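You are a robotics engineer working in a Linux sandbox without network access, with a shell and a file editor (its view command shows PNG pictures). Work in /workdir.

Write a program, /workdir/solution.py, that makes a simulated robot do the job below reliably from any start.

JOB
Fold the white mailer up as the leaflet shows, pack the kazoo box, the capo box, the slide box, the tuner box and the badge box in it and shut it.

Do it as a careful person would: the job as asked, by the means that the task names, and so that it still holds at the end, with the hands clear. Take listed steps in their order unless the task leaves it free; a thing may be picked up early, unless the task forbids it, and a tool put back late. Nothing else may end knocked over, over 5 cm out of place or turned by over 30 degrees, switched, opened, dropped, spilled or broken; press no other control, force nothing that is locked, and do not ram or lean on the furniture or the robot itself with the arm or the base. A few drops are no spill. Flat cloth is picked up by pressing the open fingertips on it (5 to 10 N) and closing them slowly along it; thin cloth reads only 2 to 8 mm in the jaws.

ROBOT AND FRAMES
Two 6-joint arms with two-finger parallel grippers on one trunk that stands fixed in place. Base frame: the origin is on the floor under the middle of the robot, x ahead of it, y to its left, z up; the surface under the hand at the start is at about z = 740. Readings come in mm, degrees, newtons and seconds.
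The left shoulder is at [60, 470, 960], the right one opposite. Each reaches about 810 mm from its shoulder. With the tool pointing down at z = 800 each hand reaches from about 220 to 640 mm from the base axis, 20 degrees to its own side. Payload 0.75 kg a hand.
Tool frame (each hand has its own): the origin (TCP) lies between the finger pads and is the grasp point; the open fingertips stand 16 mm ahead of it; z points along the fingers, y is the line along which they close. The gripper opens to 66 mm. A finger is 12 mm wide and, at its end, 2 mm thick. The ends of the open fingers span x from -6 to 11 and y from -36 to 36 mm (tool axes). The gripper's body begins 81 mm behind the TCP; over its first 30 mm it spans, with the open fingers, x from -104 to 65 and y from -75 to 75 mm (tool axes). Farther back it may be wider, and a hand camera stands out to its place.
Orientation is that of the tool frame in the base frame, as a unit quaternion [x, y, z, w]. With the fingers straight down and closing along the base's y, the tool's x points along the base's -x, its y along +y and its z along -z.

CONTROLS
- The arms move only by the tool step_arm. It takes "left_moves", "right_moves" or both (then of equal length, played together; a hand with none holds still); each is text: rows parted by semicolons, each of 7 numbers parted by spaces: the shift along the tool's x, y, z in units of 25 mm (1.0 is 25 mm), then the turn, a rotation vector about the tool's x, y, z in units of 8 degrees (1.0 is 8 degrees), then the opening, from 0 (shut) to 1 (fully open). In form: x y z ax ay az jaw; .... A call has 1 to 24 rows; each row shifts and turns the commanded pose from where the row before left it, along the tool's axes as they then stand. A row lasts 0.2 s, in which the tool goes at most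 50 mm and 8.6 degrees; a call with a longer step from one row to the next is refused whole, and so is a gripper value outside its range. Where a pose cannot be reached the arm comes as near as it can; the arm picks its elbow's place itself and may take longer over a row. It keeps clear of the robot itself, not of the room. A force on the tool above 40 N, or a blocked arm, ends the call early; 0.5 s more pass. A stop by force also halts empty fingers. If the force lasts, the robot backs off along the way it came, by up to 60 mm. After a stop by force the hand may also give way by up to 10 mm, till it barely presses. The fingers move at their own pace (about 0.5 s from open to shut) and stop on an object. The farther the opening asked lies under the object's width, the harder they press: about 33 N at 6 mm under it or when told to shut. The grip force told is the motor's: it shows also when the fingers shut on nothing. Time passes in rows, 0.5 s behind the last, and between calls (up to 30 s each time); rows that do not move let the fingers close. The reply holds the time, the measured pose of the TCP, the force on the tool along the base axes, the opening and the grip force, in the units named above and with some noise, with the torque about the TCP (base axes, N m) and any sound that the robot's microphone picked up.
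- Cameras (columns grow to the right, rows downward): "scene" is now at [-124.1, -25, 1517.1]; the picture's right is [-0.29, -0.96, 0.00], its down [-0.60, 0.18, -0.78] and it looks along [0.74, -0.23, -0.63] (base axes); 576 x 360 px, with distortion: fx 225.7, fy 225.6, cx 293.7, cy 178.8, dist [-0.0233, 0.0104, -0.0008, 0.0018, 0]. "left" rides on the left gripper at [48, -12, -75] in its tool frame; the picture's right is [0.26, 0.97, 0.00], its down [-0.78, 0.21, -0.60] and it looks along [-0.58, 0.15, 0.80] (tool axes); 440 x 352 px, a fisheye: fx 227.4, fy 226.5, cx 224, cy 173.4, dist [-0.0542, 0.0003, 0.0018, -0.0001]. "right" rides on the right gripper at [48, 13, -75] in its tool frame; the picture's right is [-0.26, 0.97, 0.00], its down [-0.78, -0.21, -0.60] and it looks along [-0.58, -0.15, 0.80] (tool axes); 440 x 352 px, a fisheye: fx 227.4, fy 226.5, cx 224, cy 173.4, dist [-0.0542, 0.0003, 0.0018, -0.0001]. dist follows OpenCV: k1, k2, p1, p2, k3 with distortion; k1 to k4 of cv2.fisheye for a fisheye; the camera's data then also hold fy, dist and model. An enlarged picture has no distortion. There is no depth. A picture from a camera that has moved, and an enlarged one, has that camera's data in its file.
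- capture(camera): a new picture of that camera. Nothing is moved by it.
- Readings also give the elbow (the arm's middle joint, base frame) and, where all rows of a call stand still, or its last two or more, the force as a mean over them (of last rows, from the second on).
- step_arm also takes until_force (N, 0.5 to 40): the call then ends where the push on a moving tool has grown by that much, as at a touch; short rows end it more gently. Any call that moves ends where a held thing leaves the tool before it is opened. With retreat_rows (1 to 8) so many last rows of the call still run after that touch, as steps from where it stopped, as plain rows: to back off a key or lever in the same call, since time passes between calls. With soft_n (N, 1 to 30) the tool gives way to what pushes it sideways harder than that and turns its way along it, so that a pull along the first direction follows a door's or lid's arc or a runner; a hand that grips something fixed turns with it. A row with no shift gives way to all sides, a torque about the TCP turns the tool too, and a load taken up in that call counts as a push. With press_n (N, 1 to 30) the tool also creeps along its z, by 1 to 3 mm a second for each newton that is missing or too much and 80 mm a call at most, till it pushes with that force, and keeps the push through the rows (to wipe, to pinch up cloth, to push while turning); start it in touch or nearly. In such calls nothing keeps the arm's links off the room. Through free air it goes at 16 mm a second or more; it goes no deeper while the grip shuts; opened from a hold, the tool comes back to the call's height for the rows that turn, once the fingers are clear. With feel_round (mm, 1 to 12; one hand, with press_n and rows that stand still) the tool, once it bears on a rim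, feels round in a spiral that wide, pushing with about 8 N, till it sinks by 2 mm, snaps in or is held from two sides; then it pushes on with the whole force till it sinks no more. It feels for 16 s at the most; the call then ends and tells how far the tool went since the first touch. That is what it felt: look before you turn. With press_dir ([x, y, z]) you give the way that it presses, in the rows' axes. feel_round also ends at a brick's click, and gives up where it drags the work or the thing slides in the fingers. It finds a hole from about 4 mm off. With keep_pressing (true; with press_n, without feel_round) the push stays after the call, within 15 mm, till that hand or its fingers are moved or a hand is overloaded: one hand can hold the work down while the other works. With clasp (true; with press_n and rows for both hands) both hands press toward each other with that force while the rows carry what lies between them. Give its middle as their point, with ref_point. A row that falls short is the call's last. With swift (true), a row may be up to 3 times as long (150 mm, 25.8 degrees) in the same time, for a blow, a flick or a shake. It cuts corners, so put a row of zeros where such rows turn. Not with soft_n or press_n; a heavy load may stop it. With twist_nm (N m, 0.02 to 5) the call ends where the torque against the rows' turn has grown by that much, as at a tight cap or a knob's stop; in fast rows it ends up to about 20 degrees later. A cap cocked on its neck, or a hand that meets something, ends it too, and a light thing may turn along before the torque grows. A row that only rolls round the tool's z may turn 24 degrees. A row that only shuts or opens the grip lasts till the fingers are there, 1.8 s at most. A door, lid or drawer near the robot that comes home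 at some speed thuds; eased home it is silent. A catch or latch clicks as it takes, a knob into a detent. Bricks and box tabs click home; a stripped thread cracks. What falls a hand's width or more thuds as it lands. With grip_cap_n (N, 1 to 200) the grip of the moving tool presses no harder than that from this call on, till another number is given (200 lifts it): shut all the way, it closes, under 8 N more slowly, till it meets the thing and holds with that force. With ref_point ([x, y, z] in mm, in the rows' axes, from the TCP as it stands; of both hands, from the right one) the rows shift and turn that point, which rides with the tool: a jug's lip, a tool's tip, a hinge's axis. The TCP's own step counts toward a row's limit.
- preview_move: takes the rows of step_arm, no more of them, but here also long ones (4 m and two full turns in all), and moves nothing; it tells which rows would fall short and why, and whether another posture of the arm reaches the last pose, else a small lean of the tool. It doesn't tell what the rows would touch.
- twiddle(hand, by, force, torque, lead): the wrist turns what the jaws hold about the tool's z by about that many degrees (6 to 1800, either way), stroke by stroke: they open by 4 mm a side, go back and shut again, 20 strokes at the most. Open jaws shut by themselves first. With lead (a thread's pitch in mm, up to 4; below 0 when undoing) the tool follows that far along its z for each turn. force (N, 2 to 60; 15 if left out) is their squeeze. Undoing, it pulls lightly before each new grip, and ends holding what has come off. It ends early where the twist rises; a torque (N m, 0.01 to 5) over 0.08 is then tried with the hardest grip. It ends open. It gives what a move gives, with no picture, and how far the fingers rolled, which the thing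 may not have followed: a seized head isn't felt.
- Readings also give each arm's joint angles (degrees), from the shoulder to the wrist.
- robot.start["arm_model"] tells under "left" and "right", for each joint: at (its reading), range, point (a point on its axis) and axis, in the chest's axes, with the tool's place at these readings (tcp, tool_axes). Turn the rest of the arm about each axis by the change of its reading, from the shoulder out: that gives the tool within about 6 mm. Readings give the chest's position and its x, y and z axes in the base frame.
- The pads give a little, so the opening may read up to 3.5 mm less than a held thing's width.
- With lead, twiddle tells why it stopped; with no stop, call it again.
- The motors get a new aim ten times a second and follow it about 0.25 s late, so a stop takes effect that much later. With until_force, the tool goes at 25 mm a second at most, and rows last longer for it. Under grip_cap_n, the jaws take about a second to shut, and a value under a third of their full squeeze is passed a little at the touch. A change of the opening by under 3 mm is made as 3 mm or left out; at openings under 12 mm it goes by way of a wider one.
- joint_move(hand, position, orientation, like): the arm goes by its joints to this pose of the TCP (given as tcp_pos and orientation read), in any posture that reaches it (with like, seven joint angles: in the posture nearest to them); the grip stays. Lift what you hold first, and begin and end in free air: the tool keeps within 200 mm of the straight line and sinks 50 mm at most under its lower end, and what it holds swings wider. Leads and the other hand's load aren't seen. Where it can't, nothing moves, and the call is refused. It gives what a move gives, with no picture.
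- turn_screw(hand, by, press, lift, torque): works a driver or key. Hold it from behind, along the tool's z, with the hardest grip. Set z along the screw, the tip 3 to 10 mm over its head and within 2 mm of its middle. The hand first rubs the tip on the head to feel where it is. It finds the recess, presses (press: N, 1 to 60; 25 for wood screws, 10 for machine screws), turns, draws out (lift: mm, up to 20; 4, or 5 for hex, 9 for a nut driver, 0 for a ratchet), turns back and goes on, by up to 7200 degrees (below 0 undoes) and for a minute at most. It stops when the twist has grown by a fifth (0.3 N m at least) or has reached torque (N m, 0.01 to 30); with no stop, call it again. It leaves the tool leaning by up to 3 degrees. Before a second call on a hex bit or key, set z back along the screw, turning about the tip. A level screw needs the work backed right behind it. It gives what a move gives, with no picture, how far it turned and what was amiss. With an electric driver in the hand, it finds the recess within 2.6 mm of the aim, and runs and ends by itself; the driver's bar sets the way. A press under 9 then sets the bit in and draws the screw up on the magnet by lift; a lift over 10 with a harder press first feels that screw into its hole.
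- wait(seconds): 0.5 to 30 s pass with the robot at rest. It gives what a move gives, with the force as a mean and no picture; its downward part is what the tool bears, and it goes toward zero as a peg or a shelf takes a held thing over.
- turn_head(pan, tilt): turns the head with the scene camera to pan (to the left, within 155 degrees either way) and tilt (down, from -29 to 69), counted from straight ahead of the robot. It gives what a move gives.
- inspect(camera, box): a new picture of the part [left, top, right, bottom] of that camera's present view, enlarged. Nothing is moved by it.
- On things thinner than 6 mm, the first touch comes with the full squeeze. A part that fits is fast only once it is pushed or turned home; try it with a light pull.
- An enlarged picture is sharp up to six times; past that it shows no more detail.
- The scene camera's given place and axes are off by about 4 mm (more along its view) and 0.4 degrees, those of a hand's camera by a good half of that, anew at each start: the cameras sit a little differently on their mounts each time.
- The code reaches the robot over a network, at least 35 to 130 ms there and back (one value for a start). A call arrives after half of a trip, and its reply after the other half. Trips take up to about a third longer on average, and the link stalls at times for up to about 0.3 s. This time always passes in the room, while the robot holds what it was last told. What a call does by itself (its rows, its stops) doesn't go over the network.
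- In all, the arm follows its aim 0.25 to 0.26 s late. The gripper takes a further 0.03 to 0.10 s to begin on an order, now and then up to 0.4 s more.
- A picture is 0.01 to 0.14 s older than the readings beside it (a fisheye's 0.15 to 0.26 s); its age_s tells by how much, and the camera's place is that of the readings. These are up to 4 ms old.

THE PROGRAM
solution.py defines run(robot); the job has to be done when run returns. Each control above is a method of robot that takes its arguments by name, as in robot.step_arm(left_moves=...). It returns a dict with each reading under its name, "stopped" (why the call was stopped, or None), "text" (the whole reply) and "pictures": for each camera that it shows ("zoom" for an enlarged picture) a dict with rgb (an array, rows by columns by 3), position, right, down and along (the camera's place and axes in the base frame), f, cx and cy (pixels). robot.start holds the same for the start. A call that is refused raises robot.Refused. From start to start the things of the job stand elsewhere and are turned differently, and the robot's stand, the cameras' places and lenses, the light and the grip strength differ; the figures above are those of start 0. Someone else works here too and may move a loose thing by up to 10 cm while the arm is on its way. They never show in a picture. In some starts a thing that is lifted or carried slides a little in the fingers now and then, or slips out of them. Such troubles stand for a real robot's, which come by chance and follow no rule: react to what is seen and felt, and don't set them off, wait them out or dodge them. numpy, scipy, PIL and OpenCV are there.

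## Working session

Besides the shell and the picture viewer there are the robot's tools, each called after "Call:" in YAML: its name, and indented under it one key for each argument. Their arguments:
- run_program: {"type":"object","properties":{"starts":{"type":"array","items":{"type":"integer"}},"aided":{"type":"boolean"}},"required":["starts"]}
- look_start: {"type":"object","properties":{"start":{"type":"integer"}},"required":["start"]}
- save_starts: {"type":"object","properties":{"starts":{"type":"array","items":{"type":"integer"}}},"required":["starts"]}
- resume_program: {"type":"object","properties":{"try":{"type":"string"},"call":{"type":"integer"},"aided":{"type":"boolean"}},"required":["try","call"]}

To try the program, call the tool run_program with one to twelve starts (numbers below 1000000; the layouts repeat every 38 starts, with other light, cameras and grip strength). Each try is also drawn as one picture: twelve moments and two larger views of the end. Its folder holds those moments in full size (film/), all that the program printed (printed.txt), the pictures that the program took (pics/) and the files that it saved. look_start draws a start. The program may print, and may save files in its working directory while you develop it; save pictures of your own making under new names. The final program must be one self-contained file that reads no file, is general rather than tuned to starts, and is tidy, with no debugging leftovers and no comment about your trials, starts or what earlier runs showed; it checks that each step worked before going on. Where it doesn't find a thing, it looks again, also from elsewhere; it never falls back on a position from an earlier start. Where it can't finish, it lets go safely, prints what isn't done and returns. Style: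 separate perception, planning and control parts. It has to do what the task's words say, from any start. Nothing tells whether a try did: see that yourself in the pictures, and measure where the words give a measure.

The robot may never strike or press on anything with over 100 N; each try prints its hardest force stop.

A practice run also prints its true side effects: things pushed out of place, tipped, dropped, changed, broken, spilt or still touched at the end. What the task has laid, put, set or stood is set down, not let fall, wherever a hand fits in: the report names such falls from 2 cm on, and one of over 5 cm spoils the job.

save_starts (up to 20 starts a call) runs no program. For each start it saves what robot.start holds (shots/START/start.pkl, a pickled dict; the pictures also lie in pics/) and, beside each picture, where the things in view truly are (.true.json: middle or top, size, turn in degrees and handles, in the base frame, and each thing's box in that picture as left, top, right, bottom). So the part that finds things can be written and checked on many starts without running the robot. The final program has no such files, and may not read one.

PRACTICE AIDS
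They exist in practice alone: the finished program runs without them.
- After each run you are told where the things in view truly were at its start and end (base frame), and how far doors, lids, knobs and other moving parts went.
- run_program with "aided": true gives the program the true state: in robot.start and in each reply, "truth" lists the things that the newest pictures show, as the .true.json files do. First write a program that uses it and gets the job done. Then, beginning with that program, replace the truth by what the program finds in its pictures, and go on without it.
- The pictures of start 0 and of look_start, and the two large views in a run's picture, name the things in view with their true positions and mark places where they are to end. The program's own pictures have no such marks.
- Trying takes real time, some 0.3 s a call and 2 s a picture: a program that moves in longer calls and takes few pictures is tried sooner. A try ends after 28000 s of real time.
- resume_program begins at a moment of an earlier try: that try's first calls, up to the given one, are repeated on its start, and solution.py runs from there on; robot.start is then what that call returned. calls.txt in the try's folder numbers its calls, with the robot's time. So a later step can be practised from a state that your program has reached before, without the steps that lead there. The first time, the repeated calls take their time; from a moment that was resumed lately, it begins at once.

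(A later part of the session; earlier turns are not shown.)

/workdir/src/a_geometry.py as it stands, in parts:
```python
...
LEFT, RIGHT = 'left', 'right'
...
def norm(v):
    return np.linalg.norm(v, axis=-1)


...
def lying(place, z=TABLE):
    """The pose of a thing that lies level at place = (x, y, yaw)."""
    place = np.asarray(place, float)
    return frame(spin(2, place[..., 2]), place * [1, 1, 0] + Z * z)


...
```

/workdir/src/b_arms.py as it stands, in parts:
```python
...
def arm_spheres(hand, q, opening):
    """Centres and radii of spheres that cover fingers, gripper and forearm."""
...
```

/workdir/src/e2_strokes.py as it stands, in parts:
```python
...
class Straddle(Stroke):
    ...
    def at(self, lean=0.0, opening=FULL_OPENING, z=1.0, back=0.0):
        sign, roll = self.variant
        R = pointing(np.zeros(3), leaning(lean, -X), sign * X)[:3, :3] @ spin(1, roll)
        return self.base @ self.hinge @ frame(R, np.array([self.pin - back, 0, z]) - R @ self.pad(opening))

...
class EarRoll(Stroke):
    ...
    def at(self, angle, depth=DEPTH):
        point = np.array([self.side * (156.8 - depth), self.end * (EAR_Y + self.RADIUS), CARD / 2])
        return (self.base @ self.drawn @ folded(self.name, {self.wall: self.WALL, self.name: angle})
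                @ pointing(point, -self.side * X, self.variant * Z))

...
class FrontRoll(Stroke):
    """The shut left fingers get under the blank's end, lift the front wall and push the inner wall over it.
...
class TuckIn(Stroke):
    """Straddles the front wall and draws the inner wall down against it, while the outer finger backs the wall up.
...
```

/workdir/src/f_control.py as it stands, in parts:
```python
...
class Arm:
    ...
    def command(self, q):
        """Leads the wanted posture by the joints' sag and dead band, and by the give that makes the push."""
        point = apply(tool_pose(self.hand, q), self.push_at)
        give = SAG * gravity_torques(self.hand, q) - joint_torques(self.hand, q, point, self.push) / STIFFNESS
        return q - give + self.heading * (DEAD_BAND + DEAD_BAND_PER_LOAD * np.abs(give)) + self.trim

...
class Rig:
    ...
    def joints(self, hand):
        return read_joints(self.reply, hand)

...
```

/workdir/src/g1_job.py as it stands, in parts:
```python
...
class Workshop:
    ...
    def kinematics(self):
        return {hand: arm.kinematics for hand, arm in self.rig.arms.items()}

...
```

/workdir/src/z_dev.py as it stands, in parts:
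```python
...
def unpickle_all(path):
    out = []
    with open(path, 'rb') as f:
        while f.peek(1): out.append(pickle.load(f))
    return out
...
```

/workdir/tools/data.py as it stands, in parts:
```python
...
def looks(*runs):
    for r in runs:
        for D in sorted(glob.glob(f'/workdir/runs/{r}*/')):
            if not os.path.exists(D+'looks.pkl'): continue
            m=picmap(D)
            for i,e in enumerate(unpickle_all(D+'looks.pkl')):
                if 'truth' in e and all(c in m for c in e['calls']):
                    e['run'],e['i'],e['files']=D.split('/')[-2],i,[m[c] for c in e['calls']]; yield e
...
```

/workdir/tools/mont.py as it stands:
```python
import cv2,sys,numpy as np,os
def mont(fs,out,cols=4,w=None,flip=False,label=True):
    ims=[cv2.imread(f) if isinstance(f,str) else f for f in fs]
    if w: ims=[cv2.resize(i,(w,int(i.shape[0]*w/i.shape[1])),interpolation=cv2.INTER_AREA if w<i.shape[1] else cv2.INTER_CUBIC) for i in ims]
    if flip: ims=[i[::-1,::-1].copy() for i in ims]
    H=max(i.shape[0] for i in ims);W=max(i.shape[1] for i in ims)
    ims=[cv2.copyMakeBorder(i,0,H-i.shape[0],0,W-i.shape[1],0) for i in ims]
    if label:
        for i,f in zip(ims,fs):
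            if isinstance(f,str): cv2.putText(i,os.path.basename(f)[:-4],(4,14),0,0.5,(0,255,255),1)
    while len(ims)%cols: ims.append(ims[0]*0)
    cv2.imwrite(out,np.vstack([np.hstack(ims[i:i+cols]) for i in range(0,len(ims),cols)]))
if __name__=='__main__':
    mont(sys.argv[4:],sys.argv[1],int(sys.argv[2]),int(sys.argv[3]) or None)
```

```bash
cd /workdir; awk '/^roll_front_wall/{c++} c>=1&&c<=3' runs/101_start3/notes.txt | cut -c1-150; echo; awk '/^roll_front_wall/{c++} c>=1&&c<=2' runs/101_start1/notes.txt | cut -c1-150 | head -48
```

```text
roll_front_wall @405 t=740
    L 416 -2 -0 -0 82 82 t11 [-107.    5.] [-15.   3.]
    L 418 -1 -0 -0 82 82 t11 [-108.    5.] [ 7. -6.]
    L 420 -1 -0 -0 82 82 t11 [-107.    6.] [10. -5.]
    L 422 16 9 8 82 82 t0 [-96.   6.] [-15.   3.]
    L 425 78 6 4 82 82 t0 [-18.  76.] [11. -4.]
  look 426 (394,-221,188.5) FW=78 wt=6 iw=4 nw=82 nfe=87 ffe=86 ERR [0.3 0.  0. ] {'nfe': -13, 'ffe': -13}
    L 430 91 39 11 92 82 t0 [20. 75.] [-21.   1.]
    L 432 91 61 14 92 82 t0 [27. 68.] [-18.  11.]
    L 434 91 66 27 92 82 t0 [29. 63.] [-16.  15.]
    L 436 90 67 27 92 82 t0 [30. 62.] [-14.  15.]
    L 438 90 69 51 92 82 t0 [31. 57.] [ 7. 14.]
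    L 440 87 72 68 92 82 t0 [30. 42.] [-5.  4.]
  look 443 (396,-187,185.6) FW=82 wt=62 iw=58 nw=88 nfe=89 nbe=60 ffe=89 unclear ERR [  0.8 -10.7  -0.1] {'FW': -18, 'nbe': 16, 'ffe': -32}
tuck_in @445 t=796
  look 447 (396,-187,185.2) fw=88 unclear ERR [ 1.5 -9.1  1.1] {'FW': -10, 'wt': 9, 'nbe': 14, 'ffe': -104}
  look 481 (401,-213,184.7) FW=51 wt=39 iw=67 nw=83 nfe=82 fw=84 ffe=83 unclear ERR [ 0.2 -2.   0.5] {'nfe': -19}
  look 484 (401,-213,184.6)  unclear 
SETBACK the front wall stands at 49 degrees only
let_go @491 t=896
  look 492 (401,-213,184.6)  
roll_front_wall @493 t=896
  look 496 (401,-213,184.9)  
    L 505 51 39 67 88 84 t0 [-28.  72.] [-10.   1.]
    L 507 51 39 67 88 84 t0 [-27.  73.] [ 4. -3.]
    L 509 51 39 67 88 84 t0 [-27.  73.] [12. -3.]
    L 511 58 43 70 88 84 t0 [-7. 62.] [-13.   7.]
    L 513 74 44 74 89 84 t0 [30. 57.] [12. -0.]
  look 514 (397,-172,184.4) FW=74 wt=44 iw=74 nw=89 nfe=88 ffe=88 ERR [-2.9 -0.3  0.1] {'wt': -5, 'nfe': -15, 'ffe': 17}
    L 518 69 43 73 92 84 t0 [32. 60.] [-6. -2.]
    L 520 69 43 74 92 84 t0 [32. 60.] [6. 8.]
    L 522 69 42 75 92 84 t0 [32. 59.] [3. 7.]
    L 524 69 40 79 92 84 t0 [33. 58.] [ 6. 12.]
    L 526 70 40 80 92 84 t0 [32. 57.] [-1.  7.]
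  look 529 (398,-167,184.6) FW=70 wt=40 iw=80 fw=90 unclear ERR [-0.2 -0.6 -0. ] {'FW': -6}
tuck_in @530 t=950
  look 532 (398,-167,184.5)  unclear ERR [-0.5 -0.4  0.1] {'FW': -4, 'ffe': 11}
SETBACK the front wall stands at 66 degrees only
let_go @533 t=960
  look 539 (397,-166,184.4) FW=51 iw=67 nw=84 nfe=82 fw=85 ffe=83 unclear 
  look 548 (397,-166,184.4)  unclear 
roll_front_wall @556 t=980
  look 559 (397,-166,184.8)  ERR [ 0.1 -0.  -0.3] {'FW': -5}
    L 568 51 39 67 88 85 t0 [-32.  70.] [-8.  1.]
    L 570 51 39 67 88 85 t0 [-32.  70.] [ 6. -4.]
    L 572 51 39 67 88 85 t0 [-32.  71.] [10. -4.]
    L 574 60 43 69 88 85 t0 [-9. 61.] [-11.   8.]
    L 576 74 44 74 88 85 t0 [32. 57.] [-9.  7.]
  look 577 (394,-167,184.6) FW=74 wt=44 iw=75 nw=88 nfe=88 ffe=88 unclear ERR [-3.   0.6  0.2] {'FW': -6, 'wt': -9, 'ffe': 17}
    L 581 75 44 78 92 85 t0 [33. 54.] [-3. -2.]
    L 583 75 44 78 92 85 t0 [34. 54.] [8. 5.]
    L 585 75 42 80 92 85 t0 [34. 53.] [8. 7.]
    L 587 75 42 80 92 85 t0 [34. 53.] [6. 8.]
  look 590 (395,-164,184.9) FW=76 wt=42 iw=81 nw=91 fw=90 unclear ERR [ 0.7  0.1 -0. ] {'FW': -7, 'ffe': 10}
tuck_in @591 t=1038
  look 593 (395,-164,184.7) FW=78 unclear ERR [0.1 0.3 0.2] {'FW': -8, 'wt': -4, 'ffe': 15}
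SETBACK the front wall stands at 70 degrees only
let_go @594 t=1047
  look 599 (396,-164,185.0) FW=51 wt=39 iw=67 nw=84 nfe=82 fw=85 ffe=83 unclear 
  look 608 (396,-164,185.0)  unclear 

roll_front_wall @405 t=721
    L 414 0 -0 -0 83 82 t11 [-117.    8.] [-10.   2.]
    L 416 0 -0 -0 83 82 t11 [-114.    6.] [-10.   3.]
    L 418 13 8 7 82 82 t0 [-100.    5.] [-16.   2.]
    L 421 77 6 5 82 82 t0 [-18.  76.] [12. -3.]
  look 422 (429,-225,187.0) FW=77 wt=6 iw=5 nw=82 nfe=87 ffe=86 ERR [ 1.1 -1.5 -0.1] {'nfe': -10, 'ffe': -11}
    L 426 91 27 11 92 82 t0 [13. 75.] [-21.   3.]
    L 428 91 40 17 92 82 t0 [19. 69.] [-25.  12.]
    L 430 90 62 14 92 82 t0 [22. 65.] [-13.  14.]
    L 432 90 66 15 92 82 t0 [23. 63.] [-15.  14.]
    L 434 90 69 17 92 82 t0 [23. 61.] [ 1. 21.]
    L 436 90 70 18 92 82 t0 [23. 61.] [-4. 18.]
  look 439 (432,-227,186.8) FW=90 wt=73 iw=16 nw=92 nfe=90 fw=86 ffe=100 unclear ERR [ 1.1 -0.6  0. ] {'ffe': -10}
tuck_in @440 t=773
  look 442 (432,-227,186.9) wt=76 unclear ERR [ 1.2 -0.9  0. ] {'ffe': -22}
STOP call 446 left hand out of reach, approached as far as the arm can: row 2 (row 2: the arm would meet the other arm; shor
SETBACK out of reach
let_go @447 t=795
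  look 455 (428,-225,182.5) FW=51 wt=56 iw=24 nw=87 nfe=85 fw=84 ffe=83 
roll_front_wall @462 t=814
  look 465 (428,-225,182.7)  
    L 472 51 56 24 88 84 t0 [-37.  86.] [-10.   0.]
    L 474 51 56 24 89 84 t0 [-40.  79.] [-10.   1.]
    L 476 51 56 24 89 84 t0 [-38.  82.] [12. -2.]
    L 478 51 56 24 89 84 t0 [-21.  65.] [-11.   2.]
    L 480 81 69 29 90 84 t0 [26. 62.] [5. 6.]
  look 481 (429,-184,181.7) FW=81 wt=69 iw=29 nw=90 nfe=89 ffe=98 
    L 485 82 74 30 92 84 t0 [26. 60.] [-2.  8.]
    L 487 79 79 36 92 84 t0 [28. 54.] [-5.  9.]
    L 489 80 78 37 92 84 t0 [29. 54.] [-3. 10.]
    L 491 80 78 38 92 84 t0 [29. 54.] [-4. 10.]
  look 494 (429,-181,182.1) wt=78 iw=38 nw=92 fw=90 ffe=89 unclear 
tuck_in @495 t=859
  look 497 (429,-181,182.1)  unclear ERR [ 1.3 -0.6  0. ] {'ffe': 10}
STOP call 501 left hand out of reach, approached as far as the arm can: row 2 (row 2: the arm would meet the other arm; shor
SETBACK out of reach
let_go @502 t=881
STOP call 504 left hand out of reach, approached as far as the arm can: row 1 (row 1: the arm would meet the other arm; shor
  look 511 (437,-168,175.8) FW=51 wt=56 iw=29 nw=87 nfe=85 fw=84 ffe=83 
```

```bash
cd /workdir/tools; export OMP_NUM_THREADS=1 PYTHONPATH=$PYTHONPATH:.; cat > /tmp/t.py <<'EOF'
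from S import *
import re
for D in sorted(glob.glob('/workdir/runs/098_*')+glob.glob('/workdir/runs/101_*')):
    L=open(D+'/notes.txt').read().split('\n'); arms=unpickle_all(D+'/ck.pkl')[0][2]; looks=unpickle_all(D+'/looks.pkl')
    for i,l in enumerate(L):
        if not l.startswith('tuck_in'): continue
        n=int(l.split()[1][1:]); nxt=' '.join(L[i+1:i+5]); bad='meet' in nxt
        if 'SETBACK the front' in nxt: continue
        e=[e for e in looks if e['calls'][0]<=n][-1]; p=e['seen'].place
        r=FrontRoll(0,0,0); t=TuckIn(r); r.base=t.base=lying(p); t.variant=-1
        def cmd(h,T,push):
            a=copy.deepcopy(arms[h]); a.trim=a.heading=np.zeros(6); a.push=-push*Z; return a.command(a.kinematics.joints(T))
        cr,rr=arm_spheres(RIGHT,cmd(RIGHT,t.at(*t.LAND[-1]),5),32); out=[]
        for T in ((r.at(28,57,0,0),r.at(28,70,0,0)) if '098' in D else (r.at(28,57,0,0),r.at(15,68,0,0))):
            cl,rl=arm_spheres(LEFT,cmd(LEFT,T,0),0); d=norm(cl[:,None]-cr)-rl[:,None]-rr
            a,b=d[:,:19],d[:,19:]; out.append('%3.0f %s %3.0f %s'%(a.min(),np.array(np.unravel_index(a.argmin(),a.shape)),b.min(),np.array(np.unravel_index(b.argmin(),b.shape))))
        print(D[-11:],n,p.round(),'BAD' if bad else '   ',' | '.join(out))
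EOF
python3 /tmp/t.py; grep -h "meet" /workdir/runs/101_start1/*.txt | head -2 | cut -c1-400
```

```text
/098_start0 1321 [ 431. -195.  178.]      16 [12 16]  36 [17  1] |  24 [12 16]  28 [17  1]
098_start18 467 [ 402. -226.  189.]      27 [12 16]  38 [17  1] |  36 [12 16]  29 [17  1]
/098_start2 507 [ 446. -195.  199.] BAD  15 [12 16]   5 [17  1] |  22 [12 16]  -6 [17  1]
/098_start2 592 [ 430. -215.  166.]      20 [12 16]  49 [17  0] |  27 [12 16]  43 [17  1]
098_start21 470 [ 421. -233.  181.]      28 [12 16]  35 [17  1] |  35 [12 16]  27 [17  1]
098_start24 473 [ 432. -206.  185.]      21 [12 16]  34 [17  1] |  29 [12 16]  26 [17  1]
/098_start6 636 [ 377. -252.  188.]      35 [12 16]  36 [17  1] |  43 [12 16]  28 [17  1]
/101_start1 440 [ 433. -228.  187.] BAD  20 [12 16]  19 [17  1] |  34 [12 16]  20 [17  1]
/101_start1 495 [ 430. -182.  182.] BAD  18 [12 16]  23 [17  0] |  32 [12 16]  24 [17  0]
/101_start1 555 [ 441. -167.  175.]      18 [12 16]  27 [17  0] |  33 [12 16]  30 [17  0]
/101_start4 468 [ 442. -223.  181.]      22 [12 16]  24 [17  1] |  35 [12 16]  26 [17  1]
/101_start5 412 [ 447. -208.  179.]      28 [12 16]  45 [17  1] |  37 [12 16]  46 [17  1]
/101_start8 438 [ 410. -214.  189.]      17 [12 16]  42 [17  1] |  29 [12 16]  40 [17  1]
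/101_start9 442 [ 413. -205.  187.]      18 [12 16]  35 [17  1] |  30 [12 16]  34 [17  1]
STOP call 446 left hand out of reach, approached as far as the arm can: row 2 (row 2: the arm would meet the other arm; shor
STOP call 501 left hand out of reach, approached as far as the arm can: row 2 (row 2: the arm would meet the other arm; shor
```

```bash
cd /workdir; wc -l src/*.py; ls runs | tail -20; cat src/g2_folding.py
```

```text
   147 src/a_geometry.py
   146 src/b_arms.py
   167 src/c_mailer.py
   318 src/d1_pictures.py
   290 src/d2_tracking.py
   115 src/d3_boxes.py
   125 src/e1_room.py
   457 src/e2_strokes.py
   209 src/e3_stations.py
   146 src/e4_packing.py
   188 src/f_control.py
   181 src/g1_job.py
   356 src/g2_folding.py
   159 src/g3_packing.py
    89 src/g4_run.py
   165 src/z_dev.py
    80 src/zz_exp.py
  3338 total
095_start0
096_start6
097_start0
097_start11
097_start21
097_start6
098_start0
098_start18
098_start2
098_start21
098_start24
098_start6
099_start0
100_start0
101_start1
101_start3
101_start4
101_start5
101_start8
101_start9
# ======================================================================================================
# The job: folding and closing the mailer
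# ======================================================================================================

class Folding(Workshop):
    """The steps that work on the card. Each ends with a look, and raises Setback if it achieved nothing."""

    def __init__(self, robot):
        super().__init__(robot)
        self.wanted = {name: CREASES[name].enough if name in CREASES else EAR_FOLDED for name in PANELS}
        self.finished, self.latch_presses = set(), 0

    def bound(self, stroke):
        return stroke.bind(self.kinematics(), self.room, self.mailer.pose)

    def confirm(self, name, at_least):
        if self.mailer.bend(name) < at_least:
            raise Setback(f'the {name} stands at {self.mailer.bend(name):.0f} degrees only')

    # ---- moving the whole mailer

    def move_mailer(self, move):
        self.park(LEFT)
        (self.drag if isinstance(move.stroke, Drag) else self.carry)(move.stroke)
        self.expect(place=move.place, slack=25)
        self.look_well()

    def drag(self, stroke):
        rig, first, last = self.rig, stroke.stations[0], stroke.stations[-1]
        self.reach(RIGHT, stroke.at(first, 80), 0)
        rig.line(RIGHT, stroke.at(first, 10))
        rig.settle(RIGHT)
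        rig.line(RIGHT, stroke.at(first, 1), step=4)
        rig.bear(RIGHT, 9)
        rig.grip(RIGHT, 0, rows=2)
        rig.line(RIGHT, *[stroke.at(moved, 1) for moved in stroke.stations], step=6)
        rig.bear(RIGHT, 0)
        rig.line(RIGHT, stroke.at(last, 80))

    def take_wall(self, stroke, opening):
        self.reach(RIGHT, shift(z=65) @ stroke.at(), opening)
        self.rig.line(RIGHT, shift(z=30) @ stroke.at())
        self.rig.settle(RIGHT)
        self.rig.line(RIGHT, stroke.at(), step=8)
        self.rig.grip(RIGHT, 0, FULL_SQUEEZE, rows=6)

    def carry(self, stroke):
        rig = self.rig
        self.take_wall(stroke, 44)
        rig.line(RIGHT, *[stroke.at(moved=moved) for moved in stroke.stations], angle=3)
        rig.settle(RIGHT)
        rig.grip(RIGHT, 36)
        rig.line(RIGHT, shift(z=65) @ stroke.at(moved=stroke.stations[-1]))

    # ---- side walls, wings and tuck flap

    def fold(self, name):
        """One stroke of the straddling fingers, which leaves the panel some degrees higher."""
        rig, crease, angle = self.rig, CREASES[name], self.mailer.bend(name)
        self.park(LEFT)
        stroke = self.bound(Straddle(crease, angle))
        press = self.land(stroke, 28 if stroke.flat else 23 if stroke.lifting else 19)
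        path = stroke.clear_path()
        if stroke.lifting:
            rig.bear(RIGHT, press, stroke.pad(FULL_OPENING - 5), (7 if stroke.flat else 5) * stroke.inward())
            rig.grip(RIGHT, 45, crease.squeeze, rows=3 if crease.squeeze > 8 else 7)
        with contextlib.suppress(Setback):
            rig.follow(RIGHT, [stroke.at(*step) for step in path], path[:, 1] - (12 if stroke.lifting else 1),
                       grip_cap_n=crease.squeeze if stroke.lifting else 30)
        rig.bear(RIGHT, 0.5 * press, stroke.pad(FULL_OPENING))
        path = stroke.way_back(path, rig.goal(RIGHT), rig.opening(RIGHT))
        rig.follow(RIGHT, [stroke.at(*step) for step in path], path[:, 1])
        rig.bear(RIGHT, 0)
        rig.line(RIGHT, stroke.at(5, z=6, back=2), stroke.at(5, z=100, back=4), opening=FULL_OPENING)
        self.expect({name: self.mailer.angles[name] + crease.gain(angle)})
        self.look_well()
        if name.startswith('far') and norm((rig.goal(RIGHT) - stroke.at())[:3, 3]) < 130:
            self.look_from_hand(name, angle)
        self.confirm(name, min(angle + 2, self.wanted[name]))

    def land(self, stroke, force):
        """Sets the fingers down astride the panel and pins the card with the inner one. Returns the push for that."""
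        rig = self.rig
        lean, back = stroke.LANDING_LEAN if stroke.flat else 0, 0 if stroke.lifting else 10
        self.reach(RIGHT, stroke.at(lean, z=95, back=back), FULL_OPENING)
        rig.line(RIGHT, stroke.at(lean, z=stroke.edge(stroke.angle)[1] + (18 if stroke.flat else 12), back=back))
        rig.settle(RIGHT)
        if not stroke.lifting:
            rig.line(RIGHT, stroke.at(z=9, back=back), stroke.at(z=9), step=5)
        rig.line(RIGHT, shift(z=2.5) @ (stroke.on_outer_finger(lean) if stroke.flat else stroke.at()), step=4)
        rise, push = rig.touch_down(RIGHT, force, stroke.pad(FULL_OPENING))
        if abs(rise) > 8:
            raise Setback('the fingers did not come down where the table should be')
        stroke.base = shift(z=2.5 + rise) @ stroke.base
        if stroke.flat:
            stroke.start_at(self.level(stroke))
        return push

    def level(self, stroke):
        """Rocks the hand on its outer finger till the inner one bears and the outer one begins to rise."""
        pads, heights = stroke.pad(FULL_OPENING) * [[1, 1, 1], [1, -1, 1]], []
        for lean in span(stroke.LANDING_LEAN, 3, 0.5):
            self.rig.follow(RIGHT, [stroke.on_outer_finger(lean)])
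            inner, outer = apply(self.rig.pose(RIGHT), pads)[:, 2]
            if len(heights) > 1 and outer > np.median(heights[-3:]) + 0.25 and inner - outer < CARD + 1.5:
                break
            heights.append(outer)
        return lean

    # ---- ears

    def fold_ear(self, name):
        rig = self.rig
        self.park(LEFT)
        stroke = self.bound(EarRoll(*name.split()[:2], self.mailer.angles))
        rest = rest_angle(stroke.OVERBEND)
        self.reach(RIGHT, stroke.at(stroke.angle, -55), 30)
        rig.line(RIGHT, stroke.at(stroke.angle, -14))
        rig.settle(RIGHT)
        rig.line(RIGHT, stroke.at(stroke.angle), step=8)
        rig.grip(RIGHT, 0, 15, rows=5)
        rig.follow(RIGHT, [stroke.at(a) for a in np.r_[span(stroke.angle, stroke.OVERBEND, 4), span(stroke.OVERBEND, rest, 6)]])
        rig.grip(RIGHT, 24)
        rig.line(RIGHT, stroke.at(rest, -55), step=10)
        self.expect({name: rest - 6})
        self.look_well()
        self.confirm(name, EAR_FOLDED)

    # ---- the double front wall

    def roll_front_wall(self):
        rig = self.rig
        task = task_for('front wall', self.mailer.angles)
        way = task.ways[task.way_merits(self.kinematics(), self.room, self.mailer.place[None]).argmax()]
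        grip, roll, tuck = (self.bound(stroke) for stroke in way)
        self.travel(LEFT, roll.at(*roll.approach[0]), 0)
        self.take_wall(grip, 53)
        rig.follow(RIGHT, [grip.at(moved=roll.moved(share, 0)) for share in np.linspace(0, 1, int(roll.tipping / 1.5) + 1)])
        rig.line(LEFT, *[roll.at(*step) for step in roll.approach[1:]])
        rig.settle(LEFT)
        for steps in (roll.approach[-1:] + roll.onset, roll.onset[-1:] + roll.lift):
            steps = roll.fine_steps(steps)
            rig.follow_both({LEFT: [roll.at(*step) for step in steps],
                             RIGHT: [grip.at(moved=roll.moved(*step[2:])) for step in steps]})
            rig.bear(RIGHT, 8)
        slid = roll.moved(0, 1)
        self.expect({'front wall': 80}, place_of(grip.base @ slid), 10)
        self.look()
        if self.mailer.bend('front wall') < 30:
            raise Setback('the fingers did not get under the front wall')
        rig.line(RIGHT, grip.at(92, moved=slid @ shift(x=-4)), step=1.5, angle=1.5)
        for (inward, down), steps in roll.turn_in:
            rig.bear(LEFT, down, sideways=inward * roll.inward())
            rig.line(LEFT, *[roll.at(*step) for step in steps], step=3)
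        self.crease_wall_top()
        rig.bear(RIGHT, 0)
        rig.grip(RIGHT, 46)
        rig.line(RIGHT, grip.at(92, -70, slid))
        self.expect({**AGENDA['front wall'], 'wall top': 88, 'inner wall': 30}, slack=10)
        self.look()
        self.tuck_in(tuck, [roll.at(*step) for step in roll.LEAVE])

    def crease_wall_top(self):
        """Presses with the left hand till the top of the wall lies level, and keeps enough push to hold the wall up."""
        rig = self.rig
        for push in (12, 17):
            rig.bear(LEFT, push)
            rig.grip(LEFT, 0, rows=2)
            if apply(rig.pose(LEFT), TIP)[2] < TABLE + 56:
                break
        rig.bear(LEFT, 12)
        rig.grip(LEFT, 0, rows=1)

    def tuck_in(self, stroke, way_out):
        """Takes the inner wall over from the left hand, which then leaves, and draws it against the front wall."""
        rig = self.rig
        stroke.rebase(self.mailer.pose)
        self.travel(RIGHT, stroke.at(*stroke.HOVER[0]), stroke.HOVER[0][3])
        self.expect(slack=12)
        self.look()
        self.confirm('front wall', 72)
        stroke.rebase(self.mailer.pose)
        rig.line(RIGHT, stroke.at(*stroke.HOVER[1]), step=10)
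        rig.settle(RIGHT)
        rig.bear(RIGHT, 5)
        rig.follow(RIGHT, *stroke.path(stroke.LAND), grip_cap_n=FULL_SQUEEZE)
        rig.bear(LEFT, 0)
        rig.line(LEFT, *way_out, step=10)
        rig.follow(RIGHT, *stroke.path(stroke.DRAW))
        rig.grip(RIGHT, 0, rows=4)
        rig.bear(RIGHT, 0)
        if not 4 < rig.opening(RIGHT) < 30:
            raise Setback('the inner wall has slipped away')
        for _ in range(4):
            if rig.clicks < TABS:
                self.enter_tabs(stroke)
        rig.line(RIGHT, stroke.astride(12, 14), opening=30)
        rig.line(RIGHT, stroke.astride(20, 14), opening=FULL_OPENING)
        rig.grip(RIGHT, FULL_OPENING, rows=2)
        rig.line(RIGHT, stroke.astride(20, 100))
        self.park(LEFT)
        self.expect(AGENDA['latch' if rig.clicks >= TABS else 'front wall'], slack=10)
        self.look_well()
        self.confirm('front wall', 80)

    def enter_tabs(self, stroke):
        """Leans the hand on the lightly held double wall, which rubs the inner wall down and its tabs into their slots."""
        rig = self.rig
        rig.line(RIGHT, stroke.astride(12, 14), opening=30)
        rig.line(RIGHT, stroke.astride(10, 11), step=2)
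        rig.settle(RIGHT)
        rig.grip(RIGHT, 0, FULL_SQUEEZE, rows=6)
        rig.follow(RIGHT, [stroke.wedged(lean) for lean in (0, 0, 0, *span(0, 20, 2))], grip_cap_n=8)

    def latch(self):
        rig, stroke = self.rig, self.bound(TopPress())
        self.park(LEFT)
        self.reach(RIGHT, stroke.at(120), 0)
        rig.line(RIGHT, stroke.at(68))
        rig.settle(RIGHT)
        rig.line(RIGHT, stroke.at(58), step=3)
        rig.touch_down(RIGHT, 30, TIP)
        rig.grip(RIGHT, 0, rows=2)
        rig.bear(RIGHT, 0)
        rig.line(RIGHT, stroke.at(120))
        self.latch_presses += 1
        self.expect(slack=4)
        self.look_well()
        self.confirm('front wall', 80)

    # ---- back wall and lid

    def raise_back_wall(self):
        """With the tray held down, sets the back ears square and creases the back wall against them."""
        rig = self.rig
        clamp = self.bound(Clamp())
        self.park(RIGHT)
        self.reach(LEFT, clamp.at(-70, 30), 34)
        rig.line(LEFT, clamp.at(-12, 10))
        rig.settle(LEFT)
        rig.line(LEFT, clamp.at(20), step=6)
        rig.grip(LEFT, 0, FULL_SQUEEZE, rows=5)
        rig.bear(LEFT, 12)
        rig.grip(LEFT, 0, rows=2)
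        self.expect(slack=5)
        self.look()
        for side in SIDES:
            if self.mailer.angles[f'{side} back ear'] < EAR_SQUARE:
                self.flatten_ear(side)
        self.lift_lid()
        rig.bear(LEFT, 0)
        rig.grip(LEFT, 22)
        rig.line(LEFT, clamp.at(-25, 35), clamp.at(-40, 120))
        self.park(LEFT, RIGHT)
        self.expect(slack=5)
        self.look_well()
        self.confirm('back wall', BACK_WALL_CREASED)

    def flatten_ear(self, side):
        rig = self.rig
        stroke = self.bound(EarFlatten(side, self.mailer.angles[f'{side} back ear']))
        self.travel(RIGHT, stroke.at(stroke.angle - 16, 70), 0)
        rig.line(RIGHT, stroke.at(stroke.angle - 16), step=10)
        rig.settle(RIGHT)
        rig.follow(RIGHT, [stroke.at(a) for a in np.r_[span(stroke.angle - 10, stroke.OVERBEND, 8), span(stroke.OVERBEND, 85, 12)]]
                   + [stroke.at(85, up) for up in (10, 25, 45, 70)])
        self.expect({stroke.name: 90})

    def lift_lid(self):
        rig = self.rig
        stroke = self.bound(LidLift(self.mailer.angles))
        self.travel(RIGHT, stroke.at(stroke.start, -55), 34)
        rig.line(RIGHT, stroke.at(stroke.start, -12), step=10)
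        rig.settle(RIGHT)
        rig.line(RIGHT, stroke.at(stroke.start), step=8)
        rig.grip(RIGHT, 0, 15, rows=5)
        for first, last in ((stroke.start, 45), (45, 80), (80, stroke.TOP)):
            rig.follow(RIGHT, [stroke.at(angle) for angle in span(first, last, 2.5)])
            rig.settle(RIGHT, 1)
        rig.follow(RIGHT, [stroke.at(angle) for angle in span(stroke.TOP, stroke.RELEASE, 3)])
        rig.grip(RIGHT, 27)
        rig.line(RIGHT, stroke.at(stroke.RELEASE, -50), step=10)
        self.expect({'back wall': 30, 'lid': 0, 'flap': stroke.flap - 4})

    def close_lid(self):
        """Takes up the closing at the stage that the lid is found in."""
        push, tuck, angles = self.bound(LidPush()), self.bound(FlapTuck()), self.mailer.angles
        if angles['lid'] < LID_STUCK:
            self.swing_lid(push, tuck)
            self.tuck_flap(push, tuck)
        else:
            self.park(RIGHT)
            self.reach(LEFT, tuck.point(-150, 110), 0)
            if angles['flap'] < FLAP_TUCKED:
                return self.reopen_lid(tuck)
        self.press_lid(tuck)

    def swing_lid(self, push, tuck):
        """Brings the lid most of the way over, and ends with the tray between the two hands."""
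        rig = self.rig
        approach, sweep = push.plan(self.mailer.angles['back wall'], self.mailer.angles['lid'])
        self.travel(LEFT, tuck.point(-150, 110), 0)
        self.reach(RIGHT, approach[0], 0)
        rig.line(LEFT, tuck.point(-108, 30), step=10)
        rig.settle(LEFT)
        rig.line(LEFT, tuck.point(-94, 30), step=4)
        rig.line(RIGHT, *approach[1:])
        rig.settle(RIGHT)
        self.expect({'back wall': 52, 'lid': 45}, slack=6)
        for part in sweep:
            rig.line(RIGHT, *part, step=8, angle=4)
            rig.settle(RIGHT, 1)
        openings = span(0, FULL_OPENING, 8)
        rig.follow(RIGHT, [push.at(*push.LOWER[-1], opening=opening) for opening in openings], openings)
        rig.line(RIGHT, *[shift(*back * push.base[:3, 1]) @ push.astride(60) for back in (5, -5)], step=4, angle=3)
        push.felt_at(rig.pose(RIGHT))
        tuck.felt_at(rig.pose(LEFT))
        rig.line(RIGHT, push.astride(60))
        self.expect({'back wall': 90, 'lid': 60}, slack=6)
        self.look()
        self.confirm('lid', 51)

    def tuck_flap(self, push, tuck):
        rig, (lid, flap, distance) = self.rig, tuck.STEER[0]
        first = min(self.mailer.angles['flap'], 75) - 10
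        rig.line(LEFT, tuck.point(-150, 50), tuck.at(lid, first, 70, 30), tuck.at(lid, first, distance, 12), step=10)
        rig.settle(LEFT)
        rig.line(LEFT, *[tuck.at(lid, angle, distance) for angle in span(first, flap, 15)], step=3)
        rig.settle(LEFT, 1)
        self.expect({'back wall': 52, 'lid': 45}, slack=8)
        for step in tuck.STEER[1:]:
            rig.lines({RIGHT: push.astride(step[0] + 4), LEFT: tuck.at(*step)}, 2.5)
        rig.line(LEFT, tuck.point(-115, 85), tuck.point(-105, 112), step=10)

    def press_lid(self, tuck):
        rig = self.rig
        rig.line(LEFT, tuck.point(-58, 108), step=10)
        rig.settle(LEFT, 1)
        rig.line(LEFT, tuck.point(-58, 52), step=3)
        rig.grip(LEFT, 0, rows=2)
        rig.line(LEFT, tuck.point(-70, 130))
        if rig.goal(RIGHT)[2, 3] < TABLE + 120:
            rig.line(RIGHT, shift(z=70) @ rig.goal(RIGHT) @ shift(z=-12))
        self.park(LEFT, RIGHT)
        self.expect(AGENDA['lid'], slack=8)
        self.look_well()
        self.confirm('lid', LID_SHUT)

    def reopen_lid(self, tuck):
        """Lifts the lid by a tuck flap that has stayed outside."""
        rig = self.rig
        rig.line(LEFT, tuck.point(-175, 45), tuck.point(-135, 24), tuck.point(-100, 24), step=8)
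        rig.line(LEFT, tuck.point(-98, 90), tuck.point(-70, 150), tuck.point(-50, 175), tuck.point(-150, 175), step=6)
        self.park(LEFT)
        self.expect({'back wall': 52, 'lid': 48}, slack=15)
        self.look_well()
```

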